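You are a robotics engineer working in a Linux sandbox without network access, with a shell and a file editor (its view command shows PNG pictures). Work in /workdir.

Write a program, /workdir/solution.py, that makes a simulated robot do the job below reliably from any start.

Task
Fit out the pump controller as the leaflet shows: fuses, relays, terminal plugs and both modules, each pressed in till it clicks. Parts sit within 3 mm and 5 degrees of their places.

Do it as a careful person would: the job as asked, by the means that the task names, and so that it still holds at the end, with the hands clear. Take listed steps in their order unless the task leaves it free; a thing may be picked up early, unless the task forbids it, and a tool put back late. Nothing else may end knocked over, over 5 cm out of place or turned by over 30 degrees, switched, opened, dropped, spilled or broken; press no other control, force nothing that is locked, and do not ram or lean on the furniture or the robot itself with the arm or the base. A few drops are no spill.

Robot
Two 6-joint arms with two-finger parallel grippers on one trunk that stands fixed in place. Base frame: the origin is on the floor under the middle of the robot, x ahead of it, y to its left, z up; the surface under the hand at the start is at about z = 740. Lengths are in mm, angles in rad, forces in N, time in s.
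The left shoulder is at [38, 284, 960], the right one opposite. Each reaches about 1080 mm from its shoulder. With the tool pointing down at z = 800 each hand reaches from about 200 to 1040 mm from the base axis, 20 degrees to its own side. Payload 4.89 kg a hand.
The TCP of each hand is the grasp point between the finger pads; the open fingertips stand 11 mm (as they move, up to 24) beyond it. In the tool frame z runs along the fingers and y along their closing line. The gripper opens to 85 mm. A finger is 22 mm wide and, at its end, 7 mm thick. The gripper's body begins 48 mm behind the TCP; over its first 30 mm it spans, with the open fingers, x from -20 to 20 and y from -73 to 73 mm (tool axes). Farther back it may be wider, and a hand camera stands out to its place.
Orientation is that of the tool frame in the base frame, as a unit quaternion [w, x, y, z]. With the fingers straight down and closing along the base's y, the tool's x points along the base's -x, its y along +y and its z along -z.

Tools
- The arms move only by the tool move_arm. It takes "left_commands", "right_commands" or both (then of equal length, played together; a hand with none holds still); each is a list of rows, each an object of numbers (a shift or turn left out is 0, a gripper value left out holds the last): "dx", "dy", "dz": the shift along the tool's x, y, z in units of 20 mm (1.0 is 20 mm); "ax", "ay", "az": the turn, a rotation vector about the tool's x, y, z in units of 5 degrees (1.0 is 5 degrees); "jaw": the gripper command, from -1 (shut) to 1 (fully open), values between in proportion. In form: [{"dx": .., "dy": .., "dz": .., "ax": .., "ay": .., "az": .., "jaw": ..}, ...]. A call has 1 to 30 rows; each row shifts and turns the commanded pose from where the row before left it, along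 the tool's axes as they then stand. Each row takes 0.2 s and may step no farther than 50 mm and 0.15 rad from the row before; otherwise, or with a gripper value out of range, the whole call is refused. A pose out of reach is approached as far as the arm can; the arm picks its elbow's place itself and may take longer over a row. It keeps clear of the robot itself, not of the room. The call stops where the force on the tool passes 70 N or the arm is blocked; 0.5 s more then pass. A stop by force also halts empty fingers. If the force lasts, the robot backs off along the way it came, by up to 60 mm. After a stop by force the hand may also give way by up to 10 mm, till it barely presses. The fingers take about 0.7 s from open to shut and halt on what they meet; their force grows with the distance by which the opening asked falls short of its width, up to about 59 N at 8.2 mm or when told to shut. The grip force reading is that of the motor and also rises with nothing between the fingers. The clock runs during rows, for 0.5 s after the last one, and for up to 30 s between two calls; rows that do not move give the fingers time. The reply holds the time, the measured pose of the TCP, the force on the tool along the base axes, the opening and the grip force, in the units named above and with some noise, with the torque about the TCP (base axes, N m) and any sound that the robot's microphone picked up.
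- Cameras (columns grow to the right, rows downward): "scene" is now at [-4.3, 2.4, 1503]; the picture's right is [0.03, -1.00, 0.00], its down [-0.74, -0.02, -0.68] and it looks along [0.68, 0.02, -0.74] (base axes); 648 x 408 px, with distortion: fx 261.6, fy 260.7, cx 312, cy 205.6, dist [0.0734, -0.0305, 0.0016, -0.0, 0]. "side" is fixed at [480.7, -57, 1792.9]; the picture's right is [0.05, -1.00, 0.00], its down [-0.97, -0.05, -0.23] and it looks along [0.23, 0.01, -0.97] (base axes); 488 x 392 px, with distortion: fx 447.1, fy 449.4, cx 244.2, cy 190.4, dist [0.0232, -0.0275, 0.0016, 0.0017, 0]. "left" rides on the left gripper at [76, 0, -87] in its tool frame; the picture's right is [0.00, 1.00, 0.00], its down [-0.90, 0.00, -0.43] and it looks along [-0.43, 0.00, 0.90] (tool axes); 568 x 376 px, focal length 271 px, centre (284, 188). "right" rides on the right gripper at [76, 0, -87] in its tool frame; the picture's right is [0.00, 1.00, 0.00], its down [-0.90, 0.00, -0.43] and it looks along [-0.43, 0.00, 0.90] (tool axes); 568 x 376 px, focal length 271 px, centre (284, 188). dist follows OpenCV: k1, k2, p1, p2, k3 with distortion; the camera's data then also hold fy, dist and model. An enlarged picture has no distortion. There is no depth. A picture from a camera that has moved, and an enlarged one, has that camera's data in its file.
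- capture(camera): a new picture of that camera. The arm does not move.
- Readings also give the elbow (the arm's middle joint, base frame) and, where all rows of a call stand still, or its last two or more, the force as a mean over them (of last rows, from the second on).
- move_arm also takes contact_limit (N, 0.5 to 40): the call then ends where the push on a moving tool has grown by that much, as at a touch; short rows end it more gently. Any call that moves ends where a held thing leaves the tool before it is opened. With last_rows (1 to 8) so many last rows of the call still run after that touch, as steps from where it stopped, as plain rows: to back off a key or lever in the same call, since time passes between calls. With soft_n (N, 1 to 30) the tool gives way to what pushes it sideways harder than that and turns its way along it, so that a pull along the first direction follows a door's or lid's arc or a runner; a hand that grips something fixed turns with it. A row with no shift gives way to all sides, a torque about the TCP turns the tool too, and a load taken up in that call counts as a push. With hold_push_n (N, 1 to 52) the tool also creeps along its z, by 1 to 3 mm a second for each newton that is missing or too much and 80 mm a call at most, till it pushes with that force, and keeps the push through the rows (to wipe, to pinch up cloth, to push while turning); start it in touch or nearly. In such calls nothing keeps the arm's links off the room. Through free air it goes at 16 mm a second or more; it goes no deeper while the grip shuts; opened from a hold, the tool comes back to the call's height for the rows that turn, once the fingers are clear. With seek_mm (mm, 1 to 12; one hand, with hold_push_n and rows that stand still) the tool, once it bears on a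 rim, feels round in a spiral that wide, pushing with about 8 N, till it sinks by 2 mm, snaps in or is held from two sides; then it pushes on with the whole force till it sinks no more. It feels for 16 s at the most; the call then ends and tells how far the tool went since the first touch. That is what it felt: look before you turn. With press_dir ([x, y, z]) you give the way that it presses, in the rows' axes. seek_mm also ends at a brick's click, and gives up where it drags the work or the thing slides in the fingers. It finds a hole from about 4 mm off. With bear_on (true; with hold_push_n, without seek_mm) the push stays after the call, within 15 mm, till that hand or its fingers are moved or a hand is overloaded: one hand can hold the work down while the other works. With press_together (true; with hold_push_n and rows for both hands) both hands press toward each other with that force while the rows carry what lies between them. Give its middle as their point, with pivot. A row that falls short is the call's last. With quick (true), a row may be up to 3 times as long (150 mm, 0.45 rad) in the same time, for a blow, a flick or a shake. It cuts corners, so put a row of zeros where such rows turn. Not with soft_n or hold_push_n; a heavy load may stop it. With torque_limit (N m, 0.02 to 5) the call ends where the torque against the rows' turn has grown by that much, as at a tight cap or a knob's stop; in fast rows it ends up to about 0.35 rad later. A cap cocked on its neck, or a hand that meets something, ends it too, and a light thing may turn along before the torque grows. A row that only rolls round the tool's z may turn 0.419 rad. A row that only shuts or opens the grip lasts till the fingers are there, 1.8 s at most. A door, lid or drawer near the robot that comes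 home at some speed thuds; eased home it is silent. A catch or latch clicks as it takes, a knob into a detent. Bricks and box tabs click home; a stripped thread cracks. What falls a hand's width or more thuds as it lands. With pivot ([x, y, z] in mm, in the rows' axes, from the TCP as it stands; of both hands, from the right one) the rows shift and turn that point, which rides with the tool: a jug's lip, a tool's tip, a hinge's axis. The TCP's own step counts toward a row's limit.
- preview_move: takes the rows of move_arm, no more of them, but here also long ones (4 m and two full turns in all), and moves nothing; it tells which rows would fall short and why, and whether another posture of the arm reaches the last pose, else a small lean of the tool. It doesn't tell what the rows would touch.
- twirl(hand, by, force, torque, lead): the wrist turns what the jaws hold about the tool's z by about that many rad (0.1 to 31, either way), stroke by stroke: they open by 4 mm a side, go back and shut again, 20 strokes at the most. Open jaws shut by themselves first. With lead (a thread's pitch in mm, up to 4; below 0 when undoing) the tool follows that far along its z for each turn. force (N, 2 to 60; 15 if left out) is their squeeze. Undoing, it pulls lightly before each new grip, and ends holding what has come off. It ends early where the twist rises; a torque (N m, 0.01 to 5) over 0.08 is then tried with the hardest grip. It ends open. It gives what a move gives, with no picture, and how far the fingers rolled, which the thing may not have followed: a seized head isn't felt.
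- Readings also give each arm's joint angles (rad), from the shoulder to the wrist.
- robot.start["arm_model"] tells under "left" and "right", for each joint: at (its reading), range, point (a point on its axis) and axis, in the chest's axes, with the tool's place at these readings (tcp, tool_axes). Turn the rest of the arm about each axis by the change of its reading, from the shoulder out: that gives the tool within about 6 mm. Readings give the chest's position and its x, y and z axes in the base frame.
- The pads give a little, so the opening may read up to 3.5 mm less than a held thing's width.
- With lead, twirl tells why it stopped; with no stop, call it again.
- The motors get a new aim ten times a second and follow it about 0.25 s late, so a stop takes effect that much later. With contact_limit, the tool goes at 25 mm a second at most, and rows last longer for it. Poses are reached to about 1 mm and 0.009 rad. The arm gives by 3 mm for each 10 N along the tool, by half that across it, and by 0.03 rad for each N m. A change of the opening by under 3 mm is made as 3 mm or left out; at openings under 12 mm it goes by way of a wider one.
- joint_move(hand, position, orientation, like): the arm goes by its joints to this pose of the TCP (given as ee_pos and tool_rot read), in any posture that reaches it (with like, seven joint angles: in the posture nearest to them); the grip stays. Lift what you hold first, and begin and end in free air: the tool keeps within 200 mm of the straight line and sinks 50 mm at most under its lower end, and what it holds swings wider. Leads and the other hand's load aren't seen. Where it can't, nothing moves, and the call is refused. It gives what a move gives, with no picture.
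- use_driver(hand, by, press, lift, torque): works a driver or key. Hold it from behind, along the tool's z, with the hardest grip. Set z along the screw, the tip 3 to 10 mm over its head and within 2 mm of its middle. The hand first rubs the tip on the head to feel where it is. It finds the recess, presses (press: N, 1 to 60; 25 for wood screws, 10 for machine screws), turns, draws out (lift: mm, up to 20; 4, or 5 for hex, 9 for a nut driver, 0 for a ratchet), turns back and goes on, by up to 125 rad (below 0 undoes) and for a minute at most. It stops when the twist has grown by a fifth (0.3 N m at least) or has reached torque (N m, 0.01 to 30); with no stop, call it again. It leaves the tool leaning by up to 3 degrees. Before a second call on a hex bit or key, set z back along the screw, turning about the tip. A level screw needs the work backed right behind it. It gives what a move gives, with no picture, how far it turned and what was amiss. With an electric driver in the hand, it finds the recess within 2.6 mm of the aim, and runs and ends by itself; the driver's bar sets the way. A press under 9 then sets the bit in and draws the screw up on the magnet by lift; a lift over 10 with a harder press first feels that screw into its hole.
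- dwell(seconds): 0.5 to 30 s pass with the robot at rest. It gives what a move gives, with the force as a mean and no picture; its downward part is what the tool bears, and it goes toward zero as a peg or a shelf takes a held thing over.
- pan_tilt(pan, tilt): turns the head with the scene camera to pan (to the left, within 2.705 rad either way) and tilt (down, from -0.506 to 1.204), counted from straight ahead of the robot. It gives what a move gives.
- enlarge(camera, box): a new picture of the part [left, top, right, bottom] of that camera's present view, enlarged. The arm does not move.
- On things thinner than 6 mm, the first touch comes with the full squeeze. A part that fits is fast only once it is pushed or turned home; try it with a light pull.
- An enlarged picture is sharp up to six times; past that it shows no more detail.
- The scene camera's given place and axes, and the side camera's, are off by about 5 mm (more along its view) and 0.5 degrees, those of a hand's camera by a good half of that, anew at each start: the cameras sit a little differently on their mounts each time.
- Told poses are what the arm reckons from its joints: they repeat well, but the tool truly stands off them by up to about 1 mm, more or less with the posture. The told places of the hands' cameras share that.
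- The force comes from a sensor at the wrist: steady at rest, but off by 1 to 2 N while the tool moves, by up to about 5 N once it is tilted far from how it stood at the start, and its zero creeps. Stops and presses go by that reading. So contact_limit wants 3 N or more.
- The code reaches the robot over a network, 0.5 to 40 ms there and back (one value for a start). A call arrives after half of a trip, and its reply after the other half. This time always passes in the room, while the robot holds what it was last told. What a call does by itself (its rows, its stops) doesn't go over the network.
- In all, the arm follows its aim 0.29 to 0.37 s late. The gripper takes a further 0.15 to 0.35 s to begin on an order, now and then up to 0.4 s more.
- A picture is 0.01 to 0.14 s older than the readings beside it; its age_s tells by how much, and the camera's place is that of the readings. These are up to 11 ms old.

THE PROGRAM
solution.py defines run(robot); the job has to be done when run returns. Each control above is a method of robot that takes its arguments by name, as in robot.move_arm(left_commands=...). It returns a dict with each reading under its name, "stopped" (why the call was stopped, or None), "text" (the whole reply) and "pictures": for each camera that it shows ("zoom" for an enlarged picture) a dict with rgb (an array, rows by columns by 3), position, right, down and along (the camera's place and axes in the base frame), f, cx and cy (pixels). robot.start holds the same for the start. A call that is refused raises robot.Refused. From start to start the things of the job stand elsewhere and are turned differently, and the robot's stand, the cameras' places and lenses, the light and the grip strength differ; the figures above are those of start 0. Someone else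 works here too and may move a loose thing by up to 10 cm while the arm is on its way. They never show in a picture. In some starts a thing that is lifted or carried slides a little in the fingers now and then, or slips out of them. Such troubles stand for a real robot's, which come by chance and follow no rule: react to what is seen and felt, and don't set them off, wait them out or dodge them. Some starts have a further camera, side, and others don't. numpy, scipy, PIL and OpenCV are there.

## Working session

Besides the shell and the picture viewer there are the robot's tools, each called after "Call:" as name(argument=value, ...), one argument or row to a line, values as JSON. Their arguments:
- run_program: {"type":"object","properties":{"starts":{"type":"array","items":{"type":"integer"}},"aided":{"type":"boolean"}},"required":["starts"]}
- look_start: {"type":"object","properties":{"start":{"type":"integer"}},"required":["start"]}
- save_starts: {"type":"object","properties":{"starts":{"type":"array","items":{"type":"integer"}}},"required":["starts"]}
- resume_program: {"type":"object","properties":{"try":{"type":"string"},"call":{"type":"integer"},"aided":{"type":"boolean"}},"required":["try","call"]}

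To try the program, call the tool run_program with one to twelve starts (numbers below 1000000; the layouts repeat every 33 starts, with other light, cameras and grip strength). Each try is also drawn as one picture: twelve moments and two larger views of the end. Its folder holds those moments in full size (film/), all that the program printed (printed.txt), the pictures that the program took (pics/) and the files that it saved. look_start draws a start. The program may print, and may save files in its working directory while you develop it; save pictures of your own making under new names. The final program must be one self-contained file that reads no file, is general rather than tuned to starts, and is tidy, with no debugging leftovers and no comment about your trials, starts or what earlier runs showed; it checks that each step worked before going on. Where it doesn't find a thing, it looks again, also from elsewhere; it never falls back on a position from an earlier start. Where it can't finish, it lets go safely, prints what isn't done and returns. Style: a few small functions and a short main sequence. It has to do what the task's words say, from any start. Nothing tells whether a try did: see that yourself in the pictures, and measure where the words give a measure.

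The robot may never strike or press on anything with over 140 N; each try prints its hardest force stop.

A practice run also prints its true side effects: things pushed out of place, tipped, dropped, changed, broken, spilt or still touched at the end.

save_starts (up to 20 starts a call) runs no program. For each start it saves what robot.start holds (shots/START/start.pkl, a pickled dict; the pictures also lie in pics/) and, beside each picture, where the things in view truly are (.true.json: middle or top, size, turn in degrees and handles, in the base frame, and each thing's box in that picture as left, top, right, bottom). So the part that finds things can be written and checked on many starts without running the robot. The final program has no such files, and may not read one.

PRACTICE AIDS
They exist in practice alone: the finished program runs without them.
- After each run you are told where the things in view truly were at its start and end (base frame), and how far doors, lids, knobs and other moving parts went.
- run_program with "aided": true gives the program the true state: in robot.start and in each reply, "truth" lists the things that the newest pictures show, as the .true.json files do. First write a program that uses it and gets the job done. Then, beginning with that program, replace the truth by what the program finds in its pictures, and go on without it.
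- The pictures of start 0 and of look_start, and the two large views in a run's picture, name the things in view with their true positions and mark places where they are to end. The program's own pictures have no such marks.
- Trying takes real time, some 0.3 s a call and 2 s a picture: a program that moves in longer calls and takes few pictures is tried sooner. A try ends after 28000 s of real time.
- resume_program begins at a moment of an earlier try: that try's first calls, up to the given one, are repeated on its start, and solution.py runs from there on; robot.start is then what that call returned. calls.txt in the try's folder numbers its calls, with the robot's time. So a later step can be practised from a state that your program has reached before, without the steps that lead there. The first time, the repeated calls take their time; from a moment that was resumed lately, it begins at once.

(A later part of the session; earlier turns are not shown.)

```bash
cd /workdir && cat src/4_arms.py src/5_bench.py
```

```text
# ---------------------------------------------------------------- arms

DOWN = np.diag([-1.0, 1, -1])


class Arm:
    """One arm with its hand and its hand camera."""

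    def __init__(self, robot, side, bench):
        self.robot, self.side, self.bench, self.sign = robot, side, bench, 1 if side == "right" else -1
        self.held, self.grip, self.clicks = None, None, 0
        self.read(robot.start)
        self.lens = robot.start["pictures"][side]
        self.mount, self.mount_error = inv(self.tool) @ camera_frame(self.lens), np.eye(4)
        self.rest = pose((430, -600 * self.sign, 1000), DOWN)

    def read(self, reply):
        w, *xyz = reply[self.side + "_tool_rot"]
        self.tool = pose(reply[self.side + "_ee_pos"], Rotation.from_quat([*xyz, w]).as_matrix())
        self.force, self.opening = np.array(reply[self.side + "_contact_force"]), reply[self.side + "_opening"]
        self.clicks += any(sound in reply["text"] for sound in ("click", "snap"))
        if self.held:
            self.held.frame = self.tool @ self.grip

    def posture(self, tools):
        """For poses of the tool: the reach to spare, the last joint's angle and the frame of the wrist."""
        along = tools[..., :3, 2]
        centre = tools[..., :3, 3] - 242 * along
        spoke = centre - (60, -420 * self.sign, 960)
        heading = np.arctan2(spoke[..., 1], spoke[..., 0])
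        heading -= self.sign * np.arcsin(134 / np.maximum(norm(spoke[..., :2], axis=-1), 134))
        across = np.stack([-np.sin(heading), np.cos(heading), 0 * heading], -1)
        link = unit(np.cross(along, across))
        stretch = norm(spoke - 100 * link - 134 * self.sign * across, axis=-1)
        roll = np.arctan2((link * tools[..., :3, 1]).sum(-1), -(link * tools[..., :3, 0]).sum(-1))
        spare = np.minimum.reduce([815 - stretch, stretch - 260, (3.03 - abs(roll)) * 150])
        return spare, roll, pose(centre, np.stack([link, self.sign * across, np.cross(link, across)], -1))

    def room(self, tools, hand=None, without=None):
        """The room round the hand, what it holds and the wrist at each pose; below zero out of reach."""
        spare, _, wrists = self.posture(tools)
        hand = hand_boxes(self.opening, self.opening) if hand is None else hand
        room = np.where(spare > 0, np.inf, -99)
        load = [(self.held.shape.boxes, tools @ self.grip)] if self.held not in (None, without) else []
        for boxes, frames in [(WRIST, wrists), (hand, tools), *load]:
            live = room > -5
            room[live] = np.minimum(room[live], self.bench.room(boxes, frames[live], (without, self.held)))
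        return room

    def line(self, start, goal, stride=42):
        """The poses of the rows from start to goal, with the last joint turning evenly."""
        lean, rolls = swing(start[:3, 2], goal[:3, 2]), self.posture(np.array([start, goal]))[1]
        count = int(norm(goal[:3, 3] - start[:3, 3]) / stride) + 1
        while True:
            share = np.linspace(0, 1, count + 1)
            tools = nudged(start, np.outer(share, np.r_[lean, goal[:3, 3] - start[:3, 3]]), (0, 0, 0))
            tools = tools @ turn(np.outer(np.interp(share, (0, 1), rolls) - self.posture(tools)[1], Z))
            widest = norm(turn_vector(inv(tools[:-1]) @ tools[1:]), axis=1).max()
            if widest < 0.145:
                return tools[1:]
            count = int(count * widest / 0.145) + 1

    def follow(self, tools, **options):
        """Runs through the poses and comes to rest. Returns why it stopped short, if it did."""
        steps = inv(np.array([self.tool, *tools[:-1]])) @ tools
        numbers = np.c_[steps[:, :3, 3] / 20, np.degrees(turn_vector(steps)) / 5].tolist()
        return self.send([dict(zip(("dx", "dy", "dz", "ax", "ay", "az"), row)) for row in numbers] + [{"dx": 0}], **options)

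    def send(self, rows, **options):
        for first in range(0, len(rows), 30):
            reply = self.robot.move_arm(**{self.side + "_commands": rows[first:first + 30]}, **options)
            self.read(reply)
            if reply["stopped"]:
                break
        return reply["stopped"]

    def shift(self, offset, stride=15, **options):
        return self.follow(self.line(self.tool, pose(offset) @ self.tool, stride), **options)

    def settle(self, goal, slack=0.5):
        """Makes up for what the last move fell short of the goal."""
        for _ in range(3):
            if apart(self.tool, goal, 60) > slack:
                self.follow(self.line(self.tool, goal, 15))

    def way_to(self, goal):
        """Poses that lead to the goal over whatever stands in the way; None if there are none."""
        ends = np.array([self.tool, goal])
        for level, inward in product((0, 820, 850, 880, 920, 970, 1030), (0, 50)):
            stops = pose(np.outer(np.maximum(level - ends[:, 2, 3], 0), Z) - inward * X) @ ends
            legs = [self.line(a, b) for a, b in zip([ends[0], *stops], [*stops, goal]) if apart(a, b, 60) > 0.01]
            way = np.concatenate([ends, *legs, ends[1:]])
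            room = self.room(way)
            wanted = min(18, max(room[:2].min() - 1, apart(*ends, 60) / 3))
            if room.min() >= np.clip(room[:2].min() - 2, -15, 5) and self.room(self.line(*stops, 15)).min() >= wanted:
                return way[2:]

    def travel(self, goal):
        if goal is not self.rest:
            self.bench.park(but=self)
        way = self.way_to(goal)
        if way is None:
            raise Setback("there is no clear way")
        if self.follow(way) or apart(self.tool, goal, 60) > 30:
            raise Setback("the arm did not get there")

    def open_to(self, opening):
        self.send([{"jaw": float(np.clip(opening / 42.5 - 1, -1, 1))}] + [{"dx": 0}])

    def camera(self, tools):
        return tools @ self.mount @ self.mount_error

    def view(self, point, radius, without=None):
        """An enlarged view of what lies round a point."""
        whole = View(self.lens, self.camera(self.tool))
        middle, scale = whole.project(point)
        half = whole.size * np.clip(radius * scale / whole.size[1], 1 / 12, 1 / 2)
        middle = np.clip(middle, half, whole.size - half)
        box = np.r_[middle - half, middle + half].round(1).tolist()
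        picture = self.robot.enlarge(camera=self.side, box=box)["pictures"]["zoom"]
        self.tool = camera_frame(picture) @ inv(self.mount)
        hand = hand_shape(round(self.opening)), self.tool
        return View(picture, self.camera(self.tool), [*self.bench.scenery(without), hand])

    def lookouts(self, point, distance):
        """Poses of the tool that show a point from about that distance, clear of the fingers."""
        leans = [np.zeros(3)] + [tilt * np.array([np.cos(a), np.sin(a), 0]) for tilt in (0.3, 0.6) for a in np.arange(8) * np.pi / 4]
        turns = (turn(np.array(leans))[:, None] @ turn(np.outer(np.arange(12), Z * np.pi / 6)) @ pose(axes=DOWN)).reshape(-1, 4, 4)
        aims = carry(self.camera(np.eye(4)), np.outer((distance, 1.35 * distance), unit(Z - 0.12 * Y)))
        return np.concatenate([pose(point - carry(turns, aim)) @ turns for aim in aims])

    def look_at(self, point, distance, side=Z, earlier=()):
        """Takes the camera where it sees a point, from that side if it can, and not as in the earlier views."""
        tools = self.lookouts(point, distance)
        tools = tools[self.posture(tools)[0] > 10]
        cameras = self.camera(tools)
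        sides = unit(cameras[:, :3, 3] - point)
        cost = 6 * norm(sides - side, axis=1) + 15 * self.bench.hidden(point, cameras[:, :3, 3]) + 2 * tools[:, 2, 2]
        cost += apart(tools, self.tool, 0) / 300 + abs(self.posture(tools)[1] - self.posture(self.tool)[1]) / 2
        for view in earlier:
            cost += 20 * np.maximum(0.7 - norm(sides - unit(view.eye - point), axis=1), 0)
            cost += 8 * np.maximum(1.1 - norm(cameras[:, :3, 0] - view.frame[:3, 0], axis=1), 0)
        tools = tools[np.argsort(cost)[:150]]
        for tool in tools[self.room(tools) > 25][:5]:
            if self.way_to(tool) is not None:
                return self.travel(tool)
        raise Setback("there is no place to look from")


# ---------------------------------------------------------------- bench

class Thing:
    """Something on the bench. Its frame is None while it has not been found."""

    def __init__(self, name, shape, seat=None, frame=None):
        self.name, self.shape, self.seat, self.frame = name, shape, seat, frame
        self.clicked = self.doubtful = False

    @property
    def middle(self):
        return carry(self.frame, self.shape.middle)


class Bench:
    """The robot's arms and all that it knows of the things before it."""

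    def __init__(self, robot):
        self.robot, self.arms = robot, [Arm(robot, side, self) for side in ("left", "right")]
        self.steps = [[Thing(*part) for part in step] for step in STEPS]
        self.parts, self.fixtures = sum(self.steps, []), []
        self.table = self.controller = self.plan = None
        self.plan_error = np.eye(4)

    def known(self, *without):
        return [thing for thing in self.fixtures + self.parts if thing.frame is not None and thing not in without]

    def scenery(self, *without):
        return [(thing.shape, thing.frame) for thing in self.known(*without)]

    def seat(self, part):
        return self.controller.frame @ pose(part.seat)

    def room(self, boxes, frames, without, ample=30.0):
        """The room, up to ample, between boxes at each of the frames and the things on the bench."""
        room, reach = np.full(len(frames), ample), norm(abs(boxes).max((0, 1))) + ample
        for thing in self.known(*without):
            local, (low, high) = inv(thing.frame) @ frames, thing.shape.extent[0]
            near = (norm(local[:, :3, 3] - np.clip(local[:, :3, 3], low, high), axis=1) < reach) & (room > -10)
            near[near] = gap(thing.shape.extent, boxes, local[near]) < room[near]
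            room[near] = np.minimum(room[near], gap(thing.shape.boxes, boxes, local[near]))
        return room

    def hidden(self, point, eyes):
        """For each eye, the share of a point's surroundings that the fixtures hide."""
        spots = point + block(24, 24, 0)[::2]
        return np.mean([np.any([thing.shape.hides(carry(inv(thing.frame), [spot]), carry(inv(thing.frame), eyes))
                                for thing in self.fixtures], axis=0) for spot in spots], axis=0)

    def arm_for(self, point):
        """The arm that gets to a point more easily."""
        return min(self.arms, key=lambda arm: norm(point - arm.rest[:3, 3]) + 100 * (apart(arm.tool, arm.rest, 60) < 30))

    def park(self, but=None):
        for arm in self.arms:
            if arm is not but and apart(arm.tool, arm.rest, 60) > 30:
                arm.travel(arm.rest)


def take_plan(bench):
    """Takes a plan view of the bench with the head camera."""
    bench.park()
    bench.robot.pan_tilt(pan=0.05, tilt=0.8)
    picture = bench.robot.capture(camera="scene")["pictures"]["scene"]
    whole = View(picture, camera_frame(picture))
    pixels = whole.project(list(product(range(450, 1120, 30), range(-660, 760, 30), [TABLE_Z])))[0]
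    corners = np.unique(np.clip(np.round((pixels / whole.size * 6 - 0.5) * 1.2), 0, 6), axis=0) * whole.size / 7.2
    boxes = np.c_[corners, corners + whole.size / 6].round(1).tolist()
    bench.plan = plan_view([bench.robot.enlarge(camera="scene", box=box)["pictures"]["zoom"] for box in boxes])


def find_fixtures(bench):
    """Finds the table, the controller, the cartons, the leaflet and the parts boards in the plan view."""
    found = [Thing("table", table_top(View(*bench.plan)), frame=np.eye(4))]
    for name, shapes in (("controller", [CONTROLLER]), ("carton", [CARTON] * 6), ("leaflet", [LEAFLET]),
                         ("parts board", list(PARTS_BOARDS))):
        while shapes:
            view = View(*bench.plan, [(thing.shape, thing.frame) for thing in found])
            frame, _, shape = max([(*find_fixture(shape, view), shape) for shape in dict.fromkeys(shapes)], key=merit)
            if frame is None:
                break
            found.append(Thing(name, shape, frame=frame))
            shapes.remove(shape)
    if not any(thing.shape is CONTROLLER for thing in found):
        raise Setback("the controller is not in sight")
    bench.table, bench.controller, *_ = bench.fixtures = found


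def snap_near(thing, view, axis=None):
    """The best fit of a fixture within some millimetres of where it is thought to be."""
    starts = pose(list(product((0, -7, 7), (0, -7, 7), [0]))) @ thing.frame
    return max([snap(thing.shape, start, [view], (1.2, 0.5, 0.25), 0.01, axis)[:2] for start in starts], key=merit)


def calibrate(arm, controller):
    """Finds how the hand camera sits on its mount, from the controller seen from several sides."""
    views = []
    for _ in range(5):
        arm.look_at(controller.middle, 215, earlier=views)
        views.append(arm.view(controller.middle, 500, controller))
    fits = [snap_near(controller, view) for view in views]
    sights = [(view.frame, inv(view.frame) @ frame) for view, (frame, support) in zip(views, fits) if support > 0.5]
    if len(sights) < 3:
        raise Setback("the hand camera does not make out the controller")
    marks = block(200, 100, (25, 25))

    def misfit(steps):
        error, frame = nudged(np.eye(4), steps[:6], 0 * Z), nudged(controller.frame, steps[6:], 0 * Z)
        gaps = [carry(camera @ error @ seen, marks) - carry(frame, marks) for camera, seen in sights]
        return np.r_[np.ravel(gaps), 60 * (frame[2, 3] - TABLE_Z)]

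    steps = least_squares(misfit, np.zeros(12), loss="soft_l1").x
    arm.mount_error = arm.mount_error @ nudged(np.eye(4), steps[:6], 0 * Z)
    controller.frame = nudged(controller.frame, steps[6:] * (0, 0, 1, 1, 1, 0), 0 * Z)


def measure(bench, fixture):
    """Takes a closer look at where a fixture stands."""
    arm = bench.arm_for(fixture.middle)
    arm.look_at(fixture.middle, 230)
    frame, support = snap_near(fixture, arm.view(fixture.middle, 500, fixture), Z)
    if support > 0.45:
        fixture.frame = frame


def survey(bench):
    """Finds the fixtures with the head camera, then measures them with the hand cameras."""
    take_plan(bench)
    find_fixtures(bench)
    rough = bench.controller.frame
    for arm in bench.arms:
        calibrate(arm, bench.controller)
    bench.plan_error = bench.controller.frame @ inv(rough)
    for fixture in sorted(bench.fixtures[2:], key=lambda thing: thing.middle[1]):
        fixture.frame = bench.plan_error @ fixture.frame
        if fixture.shape is not LEAFLET:
            with suppress(Setback):
                measure(bench, fixture)


def locate(bench, part, point):
    """Looks for a part near a point, from three sides. Tells whether it is there."""
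    shape, arm, radius = part.shape, bench.arm_for(point), part.shape.radius + 20
    arm.look_at(point, 175)
    for trace in traces(shape, arm.view(point, 120, part), near=point, count=2):
        views = [arm.view(trace, radius, part)]
        frame, worth = find_part(shape, views, trace)
        if worth > 0.25:
            break
    else:
        return False
    middle = carry(frame, shape.middle)
    for side in (unit(Z - frame[:3, 2] * (X + Y)), Z):
        arm.look_at(middle, 175, side, views)
        views.append(arm.view(middle, radius, part))
    frame, worth = find_part(shape, views, middle)
    if worth > 0.38 and bench.room(shape.boxes[:1], frame[None], [part])[0] > -4:
        part.frame = frame
    return part.frame is frame


def plan_traces(bench, part):
    """Places beside the controller where the plan view hints at a part."""
    picture, frame = bench.plan
    view = View(picture, bench.plan_error @ frame, bench.scenery(part))
    inward = inv(bench.controller.frame)
    return [point for point in traces(part.shape, view)
            if not CONTROLLER.hides(carry(inward, [1.2 * point - 0.2 * view.eye]), carry(inward, view.eye))[0]]


def leads(bench, part, last_seen):
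    """Places where a part may be, the likeliest first."""
    yield from plan_traces(bench, part)[:6] if last_seen is None else [last_seen]
    take_plan(bench)
    yield from plan_traces(bench, part)[:4]
    grid = np.array(list(product((560, 740, 920), range(-400, 700, 200), [TABLE_Z + 20])))
    for point in [*carry(bench.controller.frame, [(-80, 0, 25), (80, 0, 25)]), *grid]:
        with suppress(Setback):
            arm = bench.arm_for(point)
            arm.look_at(point, 240)
            yield from traces(part.shape, arm.view(point, 500, part), count=2)


def find(bench, part):
    """Finds a part anew, wherever it is."""
    last_seen = None if part.frame is None else np.minimum(part.middle, (np.inf, np.inf, TABLE_Z + 35))
    part.frame = None
    for point in leads(bench, part, last_seen):
        with suppress(Setback):
            if locate(bench, part, point):
                return
    raise Setback("it is nowhere to be seen")
```

```bash
cd /workdir && cat src/6_plan.py src/7_skills.py; cat dev/trace.py
```

```text
# ---------------------------------------------------------------- planning

PLAY, RUN_UP = 8, 35    # how much wider than a part the fingers open, and from how far they come in


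@lru_cache
def grasps(shape):
    """Ways to hold a part: the tool's poses in its frame, the widths and the areas under a pad."""
    body, key = shape.boxes[:2]
    pinches = [(X, body), (Y, body)]
    if shape is not FUSE:
        pinches.append((Z, key + [0 * Z, shape.extent[0, 1] * Z]))
    cloud, found = RANDOM.uniform(-0.5, 0.5, (4000, 3)), []
    for (closing, box), sign, angle in product(pinches, (1, -1), np.arange(24) * np.pi / 12):
        size, along = np.ptp(box, axis=0), carry(turn(closing * angle), np.roll(closing, 1))
        width, axes = closing @ size, np.column_stack([np.cross(sign * closing, along), sign * closing, along])
        sideways, _, ahead = (cloud * size @ axes).T
        for depth, offset in product((-9, -6, -2.5, 0, 3), (0, -6, 6)):
            share = np.mean((abs(sideways - offset) < 11) & (ahead < depth))
            area = share * size.prod() / width
            if area > 65 or share > 0.9:
                found.append((pose(box.mean(0), axes) @ pose((offset, 0, depth - fingertip(width))), width, area))
    return [np.array(column) for column in zip(*found)]


def guises(part):
    """The poses that a part may be taken to have as it lies: a fuse is the same all round."""
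    if part.shape is not FUSE:
        return part.frame[None]
    length = part.frame[:3, 0]
    across = unit(np.cross(Z, length + 1e-6 * X))
    level = pose(part.middle, np.column_stack([length, across, np.cross(length, across)]))
    rolled = level @ turn(np.outer((0, -0.3, 0.3, -0.6, 0.6), X))
    return np.concatenate([rolled, rolled @ turn(np.pi * Z)])


def efforts(arm, part, frames, holds, widths):
    """How awkward it is for the arm to have the part at each of the frames by each of the holds."""
    tools = frames[:, None] @ holds
    tilt = np.arccos(np.clip(-tools[..., 2, 2], -1, 1))
    room = np.zeros(tilt.shape)
    for width in set(widths):
        live = (tilt < 1.1) & (widths == width)
        live[live] = np.minimum(*[arm.posture(pose(rise * Z) @ tools[live] @ pose(-back * Z))[0]
                                  for rise, back in ((10, RUN_UP), (60, 0))]) > 4
        hand = hand_boxes(width, width + PLAY)
        hand[hand[:, 1, 2] < 0] += [[-3], [3]]
        hand[:, 0, 2] -= RUN_UP
        room[live] = arm.room(tools[live], hand, part)
    return np.where(room > 0.3, tilt + tilt ** 4 + 1.5 / np.maximum(room, 0.3), np.inf)


def resting_poses(bench, part):
    """Poses in which a part stands firmly on free spots of the table."""
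    front = bench.table.shape.solids[0][1][:, 0].min()
    spots = pose(list(product(np.arange(front + 70, 900, 25), range(-350, 351, 25), [TABLE_Z])))
    free = bench.room(bounds(block(2, 2, (0, 20))), spots, (part, bench.table), ample=150.0)
    spots = spots[fittest(part.shape, spots, free - apart(spots, pose((600, 0, TABLE_Z)), 0) / 4, 2, 200)]
    poses = []
    for face in FACES:
        corners = carry(face, np.vstack([block(*box.T) for box in part.shape.boxes]) - part.shape.middle)
        height = -corners[:, 2].min()
        if np.ptp(corners[corners[:, 2] < 2 - height, :2], axis=0).min() > 6:
            poses += [spot @ turn(Z * k * np.pi / 4) @ pose(height * Z) @ face @ pose(-part.shape.middle)
                      for spot in spots for k in range(8)]
    return np.array(poses)


def next_move(bench, part, whim):
    """The first leg of the easiest way to the seat: arm, the part's pose, hold, width and where to set it.

    The place is None for the seat. Whim adds chance to the choice, so that a new try differs from the last."""
    holds, widths, areas = grasps(part.shape)
    price = 2 + 150 / areas + whim * RANDOM.random((2, len(holds)))
    starts, stops = guises(part), (pose(6 * Z * (part.shape is FUSE) + 2 * Z) @ bench.seat(part))[None]
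    take = np.array([efforts(arm, part, starts, holds, widths) for arm in bench.arms])
    for bearable in (9, np.inf):
        put = np.array([efforts(arm, part, stops, holds, widths) for arm in bench.arms])
        to_go = np.r_[0, np.full(len(stops) - 1, np.inf)]
        wobble = (carry(stops[1:], part.shape.middle)[:, 2] - TABLE_Z) / 15
        for _ in range(4):
            onward = price + (put + to_go[:, None]).min(1)
            to_go[1:] = (put[:, 1:] + onward[:, None]).min((0, 2)) + wobble
        total = take + onward[:, None]
        if total.min() < bearable:
            side, start, grasp = np.unravel_index(total.argmin(), total.shape)
            stop = (put[side, :, grasp] + to_go).argmin()
            return bench.arms[side], starts[start], holds[grasp], widths[grasp], stops[stop] if stop else None
        stops = np.concatenate([stops[:1], resting_poses(bench, part)])
    raise Setback("the fingers cannot get at it")


# ---------------------------------------------------------------- skills

def glance(arm, part, axis=None):
    """The part's pose as the hand camera sees it from where it is; None if it is not about where it should be."""
    views = [arm.view(part.middle, part.shape.radius + 12, part)]
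    frame, worth = outline_match(part.shape, part.frame, views, axis)
    if worth < 0.45:
        steps = RANDOM.normal(size=(25, 6)) * np.repeat((0.15, 3.5), 3)
        if axis is not None:
            steps = np.c_[np.outer(steps[:, 0], axis), np.cross(steps[:, 3:], axis)]
        starts = [frame, *nudged(part.frame, steps, part.shape.middle)]
        frame, worth = max([outline_match(part.shape, start, views, axis) for start in starts], key=merit)
    return frame if worth > 0.35 else None


def pick(arm, part, hold, width):
    """Grips a part by that hold and lifts it."""
    arm.open_to(width + PLAY)
    arm.travel(part.frame @ hold @ pose(-RUN_UP * Z))
    seen = glance(arm, part)
    if seen is None or norm(carry(seen, part.shape.middle) - part.middle) > 5:
        raise Setback("it has moved")
    offset, sight = carry(seen, part.shape.middle) - part.middle, unit(part.middle - arm.camera(arm.tool)[:3, 3])
    part.frame = pose(offset - sight * (offset @ sight)) @ part.frame
    goal = part.frame @ hold
    arm.settle(goal @ pose(-RUN_UP * Z))
    if arm.follow(arm.line(arm.tool, goal, 4), contact_limit=6) and apart(arm.tool, goal, 0) > 2:
        raise Setback("the fingers met something")
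    arm.settle(goal)
    arm.open_to(0)
    if abs(arm.opening - width) > 4:
        raise Setback("the fingers did not get hold of it")
    arm.held, arm.grip = part, inv(hold)
    arm.shift(50 * Z, 10)


def check_grip(arm):
    """Sees how the part sits in the fingers."""
    part = arm.held
    frame = glance(arm, part, arm.tool[:3, 1]) if arm.opening > 4 else None
    if frame is None:
        raise Setback("it has slipped")
    arm.grip = inv(arm.tool) @ frame
    part.frame = frame


def sight_seat(bench, arm, part):
    """The part's seat as the hand camera sees it from where it is."""
    seat, controller = bench.seat(part), bench.controller
    frame, support, _ = snap(CONTROLLER, controller.frame, [arm.view(seat[:3, 3], 70, controller)], (0.5, 0.25, 0.12), 0.01)
    place = carry(frame, part.seat)
    if support < 0.4 or norm(place - seat[:3, 3]) > 4:
        raise Setback("the socket is not where it was")
    return pose(place, seat[:3, :3])


def hover(arm, frame):
    """Brings the held part to a pose close by."""
    goal = frame @ inv(arm.grip)
    if arm.room(goal[None])[0] < -3:
        raise Setback("it sits askew in the fingers")
    arm.settle(goal, 0.3)


def touch_down(arm, frame):
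    """Lowers the held part till it bears on something, at the frame or above it. Returns how far above."""
    free, load = arm.force, arm.held.frame
    arm.shift((frame[2, 3] - load[2, 3] - 1) * Z, 1, contact_limit=4)
    height = arm.held.frame[2, 3] - frame[2, 3]
    if norm(arm.force - free) > 3:
        arm.shift((arm.force - free) * (0.1, 0.1, 0.2))
    return height


def let_go(arm):
    """Opens the fingers and draws them back."""
    arm.held = None
    arm.open_to(arm.opening + PLAY)
    arm.shift(-RUN_UP * arm.tool[:3, 2], 8)


def set_down(arm, frame):
    """Stands the held part on the table."""
    arm.travel(pose(20 * Z) @ frame @ inv(arm.grip))
    check_grip(arm)
    hover(arm, pose(4 * Z) @ frame)
    touch_down(arm, frame)
    let_go(arm)


def set_in(bench, arm):
    """Lines the held part up with its socket and sets it in."""
    part = arm.held
    clear = pose((3 + max(8, -part.shape.extent[0, 0, 2])) * Z)
    arm.travel(pose(10 * Z) @ clear @ bench.seat(part) @ inv(arm.grip))
    for _ in range(3):
        for _ in range(2):
            check_grip(arm)
            seat = sight_seat(bench, arm, part)
            hover(arm, clear @ seat)
        if touch_down(arm, seat) < (9 if part.shape is FUSE else 6.5):
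            return let_go(arm)
        arm.shift(8 * Z)
    raise Setback("it does not go in")


def press(bench, part):
    """Presses a part that sits in its socket, harder and harder, till it clicks."""
    top = bench.seat(part) @ pose(part.shape.extent[0, 1] * Z)
    tools = top @ turn(np.outer(np.arange(4), Z * np.pi / 2)) @ pose(fingertip(0) * Z, DOWN)
    hand, above = hand_boxes(0, 0), pose(14 * Z)
    ease = [np.minimum(np.minimum(arm.room(tools, hand, part), arm.room(above @ above @ tools, hand, part)), 3)
            + (2, 0, 2, 0) - apart(tools, arm.tool, 100) / 200 for arm in bench.arms]
    side, way = np.unravel_index(np.argmax(ease), (2, 4))
    arm = bench.arms[side]
    arm.open_to(0)
    arm.travel(above @ tools[way])
    arm.settle(above @ tools[way])
    clicks = arm.clicks
    arm.shift(-15 * Z, 2, contact_limit=4)
    for force in (12, 24, 36, 46, 52):
        arm.send([{"dx": 0}] * 5, hold_push_n=force)
        if arm.clicks > clicks:
            part.clicked = True
            break
    arm.settle(above @ above @ tools[way], 3)


def off_seat(bench, part):
    """How far a part is beside its seat, how far above it, and by what angle it is turned from it."""
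    local = inv(bench.seat(part)) @ guises(part)
    return norm(local[0, :2, 3]), local[0, 2, 3], norm(turn_vector(local), axis=1).min()


def inspect(bench, part):
    """Checks from two sides that a part is where it was left, and finds it anew if it is not."""
    arm, views = bench.arm_for(part.middle), []
    for _ in range(2):
        arm.look_at(part.middle, 175, Z, views)
        views.append(arm.view(part.middle, part.shape.radius + 20, part))
    frame, worth = max([match(part.shape, pose(rise * Z) @ part.frame, views) for rise in (0, 4)], key=merit)
    if worth < 0.35:
        return find(bench, part)
    part.frame = frame


def free_hands(bench):
    """Puts down what a hand holds and takes the hands up from the bench."""
    for arm in bench.arms:
        if arm.held and arm.opening > 4:
            part, stops = arm.held, resting_poses(bench, arm.held)
            cost = efforts(arm, part, stops, inv(arm.grip)[None], np.array([arm.opening]))[:, 0]
            frame = stops[np.argmin(cost + carry(stops, part.shape.middle)[:, 2] / 10)]
            arm.travel(pose(15 * Z) @ frame @ inv(arm.grip))
            touch_down(arm, pose(-8 * Z) @ frame)
        if arm.held or arm.room(arm.tool[None])[0] < 10:
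            let_go(arm)


def fit(bench, part):
    """Gets one part into its seat. Tells whether it is seen to be home."""
    setbacks = 0
    for _ in range(14):
        try:
            free_hands(bench)
            if part.frame is None or part.doubtful:
                find(bench, part)
                part.doubtful = False
            beside, above, angle = off_seat(bench, part)
            if beside < 2 and above < 1.5 and angle < 0.07 and part.clicked:
                return True
            if beside < 3 and above < 9 and angle < 0.15:
                press(bench, part)
                part.frame = bench.seat(part)
            else:
                arm, part.frame, hold, width, stop = next_move(bench, part, setbacks / 2)
                pick(arm, part, hold, width)
                set_in(bench, arm) if stop is None else set_down(arm, stop)
            inspect(bench, part)
        except (Setback, bench.robot.Refused) as trouble:
            print(f"{part.name}: {trouble}")
            part.doubtful, setbacks = True, setbacks + 1
    return False


def run(robot):
    bench = Bench(robot)
    survey(bench)
    for part in sorted(bench.parts, key=lambda part: -part.shape.radius * (part.shape is not FUSE)):
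        with suppress(Setback):
            find(bench, part)
    for part in bench.parts:
        if not fit(bench, part):
            print("not done:", part.name)
            break
    free_hands(bench)
    bench.park()


# ======================= development tracer (not part of the final program)
import pickle, time, os, builtins, traceback
np.set_printoptions(precision=1, suppress=True, linewidth=220)
_LOG = open('log.txt', 'w'); _S = dict(calls=0, t=0, pic=0, best=None, bench=None)
def log(*a): builtins.print('%d %.0f' % (_S['calls'], _S['t']), *a, file=_LOG, flush=True)
def print(*a):
    log('!!', *a); _S['pic'] += 1
    if _S['pic'] < 4 or a[0][:3] in ('end', 'Tra', 'not'): builtins.print(_S['calls'], *a)
def _six(T): return np.r_[T[:3, 3], np.degrees(turn_vector(T))]
def _diff(A, B, p=(0, 0, 0)): return np.r_[carry(A, p) - carry(B, p), np.degrees(turn_vector(A @ inv(B)))]
def _save(tag, shape, frame, views):
    ims = []
    for v in views:
        im = v.rgb[:, :, ::-1].copy()
        if frame is not None:
            for q in v.project(carry(frame, visible_edges(shape, frame, v)[0]))[0]: cv2.circle(im, tuple(int(a) for a in q * 16), 12, (255, 0, 255), -1, cv2.LINE_AA, 4)
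        cv2.putText(im, '%d %s' % (_S['calls'], tag), (5, 22), 0, .8, (0, 255, 255), 2); ims.append(im)
    os.makedirs('dbg', exist_ok=True)
    for k, im in enumerate(ims): cv2.imwrite('dbg/%04d_%s%d.jpg' % (_S['calls'], tag, k), im)
class _Robot:
    def __init__(s, r): s.r, s.start, s.Refused = r, r.start, r.Refused
    def __getattr__(s, name):
        def call(**k):
            r = getattr(s.r, name)(**k); _S['calls'] += 1; _S['t'] = r.get('time', _S['t'])
            if name == 'move_arm':
                h = 'left' if 'left_commands' in k else 'right'; o = {a: b for a, b in k.items() if 'commands' not in a}
                extra = [l for l in r['text'].split('\n') if not l.startswith(('left', 'right', 'time', 'chest', 'head', 'stops so'))]
                if o or r['stopped'] or 'jaw' in k[h + '_commands'][0] or 'heard' in r['text'] or norm(r[h + '_contact_force']) > 8:
                    log('    mv', h[0], o, np.array(r[h + '_ee_pos']), 'F', np.array(r[h + '_contact_force']), 'op', r[h + '_opening'], ' | '.join(extra).replace('the force on the tool changed by as much as was asked', 'TOUCH').split(';')[0][:160])
            return r
        return call
def _wrap(name, after=None, before=None):
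    f = globals()[name]
    def g(*a, **k):
        if before: before(*a, **k)
        r = f(*a, **k)
        if after: after(r, *a, **k)
        return r
    globals()[name] = g
def _m(r, shape, frame, views, axis=None):
    if _S['best'] is None or r[1] > _S['best'][1]: _S['best'] = (r[0], r[1], views)
def _clear(*a, **k): _S['best'] = None
def _gl(r, arm, part, axis=None):
    F, m, V = _S['best']; R = inv(arm.tool); log('  glance' if axis is None else '  grip', '%.2f' % m, _diff(R @ F, R @ part.frame, part.shape.middle)); _save('glance' if axis is None else 'grip', part.shape, F, V)
def _sn(r, shape, frame, views, *a, **k): _S['snap'] = (r, views)
def _ss(bench, arm, part):
    try: return _sight_seat(bench, arm, part)
    finally:
        r, V = _S['snap']; log('  seat %.2f' % r[1], _diff(r[0], bench.controller.frame, part.seat)); _save('seat', CONTROLLER, r[0], V)
_sight_seat, sight_seat = sight_seat, _ss
def _in(r, bench, part):
    F, m, V = _S['best']; log(' inspect %.2f' % m, _diff(part.frame, _S['was'], part.shape.middle), 'off', np.array(off_seat(bench, part)) * (1, 1, 57.3)); _save('insp', part.shape, F, V)
def _in0(bench, part): _S['best'] = None; _S['was'] = part.frame
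def _tilt(T): return round(np.degrees(np.arccos(min(1, -T[2, 2]))) * np.sign(T[2, 0] + 1e-3))
def _nm(r, bench, part, whim):
    arm, F, H, w, stop = r; G = bench.seat(part) if stop is None else stop
    log('PLAN', part.name, arm.side, 'w %.0f' % w, part.middle, _tilt(F @ H), '>', _tilt(G @ H), 'seat' if stop is None else G[:3, 3], 'cpu %.0f' % time.process_time())
def _state(bench, part, *a):
    _S['bench'] = bench; os.makedirs('state', exist_ok=True); A = (CONTROLLER, CARTON, *PARTS_BOARDS, LEAFLET)
    pickle.dump(dict(table=bench.table.shape.solids, fix=[(t.name, A.index(t.shape), t.frame) for t in bench.fixtures[1:]], parts=[{k: v for k, v in vars(p).items() if k != 'shape'} for p in bench.parts],
                     E=[a.mount_error for a in bench.arms], C=bench.plan_error), open('state/%d.pkl' % _S['calls'], 'wb'))
_wrap('outline_match', _m); _wrap('snap', _sn); _wrap('glance', _gl, _clear); _wrap('inspect', _in, _in0); _wrap('next_move', _nm, _state)
_wrap('find_part', lambda r, shape, views, point: (log('  find_part', len(views), '%.2f' % r[1], carry(r[0], shape.middle), 'up', r[0][2, :3]), _save('find', shape, r[0], views)))
_wrap('find', None, lambda bench, part: log('FIND', part.name))
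_wrap('take_plan', lambda r, bench: (log('take_plan'), _save('plan', None, None, [View(*bench.plan)])))
_wrap('snap_near', lambda r, thing, view, axis=None: (log('  near', thing.name, '%.2f' % r[1], _diff(r[0], thing.frame)), _save('near', thing.shape, r[0], [view])))
_wrap('calibrate', lambda r, arm, c: log('calib', arm.side, _six(arm.mount_error), _six(c.frame)))
_wrap('touch_down', lambda r, arm, frame: log('  touch', _diff(arm.held.frame, frame)), lambda arm, frame: log('  hover', _diff(arm.held.frame, frame), 'F', arm.force))
_wrap('press', None, lambda bench, part: (_state(bench, part), log('PRESS', part.name, 'home tcp z %.1f' % (bench.seat(part)[2, 3] + part.shape.extent[0, 1, 2] + fingertip(0)))))
_wrap('fit', lambda r, bench, part: log('FIT', part.name, r))
_run = run
def run(robot):
    if RESUME:
        D = pickle.load(open(RESUME, 'rb')); A = (CONTROLLER, CARTON, *PARTS_BOARDS, LEAFLET); _S['calls'] = int(os.path.basename(RESUME)[:-4])
        bench = Bench(_Robot(robot)); bench.plan_error = D['C']
        bench.table, bench.controller, *_ = bench.fixtures = [Thing('table', Shape(D['table'], boxes=[block(4000, 4000, (0, TABLE_Z))]), frame=np.eye(4))] + [Thing(n, A[i], frame=F) for n, i, F in D['fix']]
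        for p, d in zip(bench.parts, D['parts']): vars(p).update(d)
        for a, E in zip(bench.arms, D['E']): a.mount_error = E
        for part in bench.parts:
            if not fit(bench, part): break
        return
    try: _run(_Robot(robot))
    except Exception: print('Tra', traceback.format_exc()[-500:])
    import resource; print('end t=%.0f cpu=%.0f mem=%d' % (_S['t'], time.process_time(), resource.getrusage(0).ru_maxrss / 1024))
RESUME = None
```

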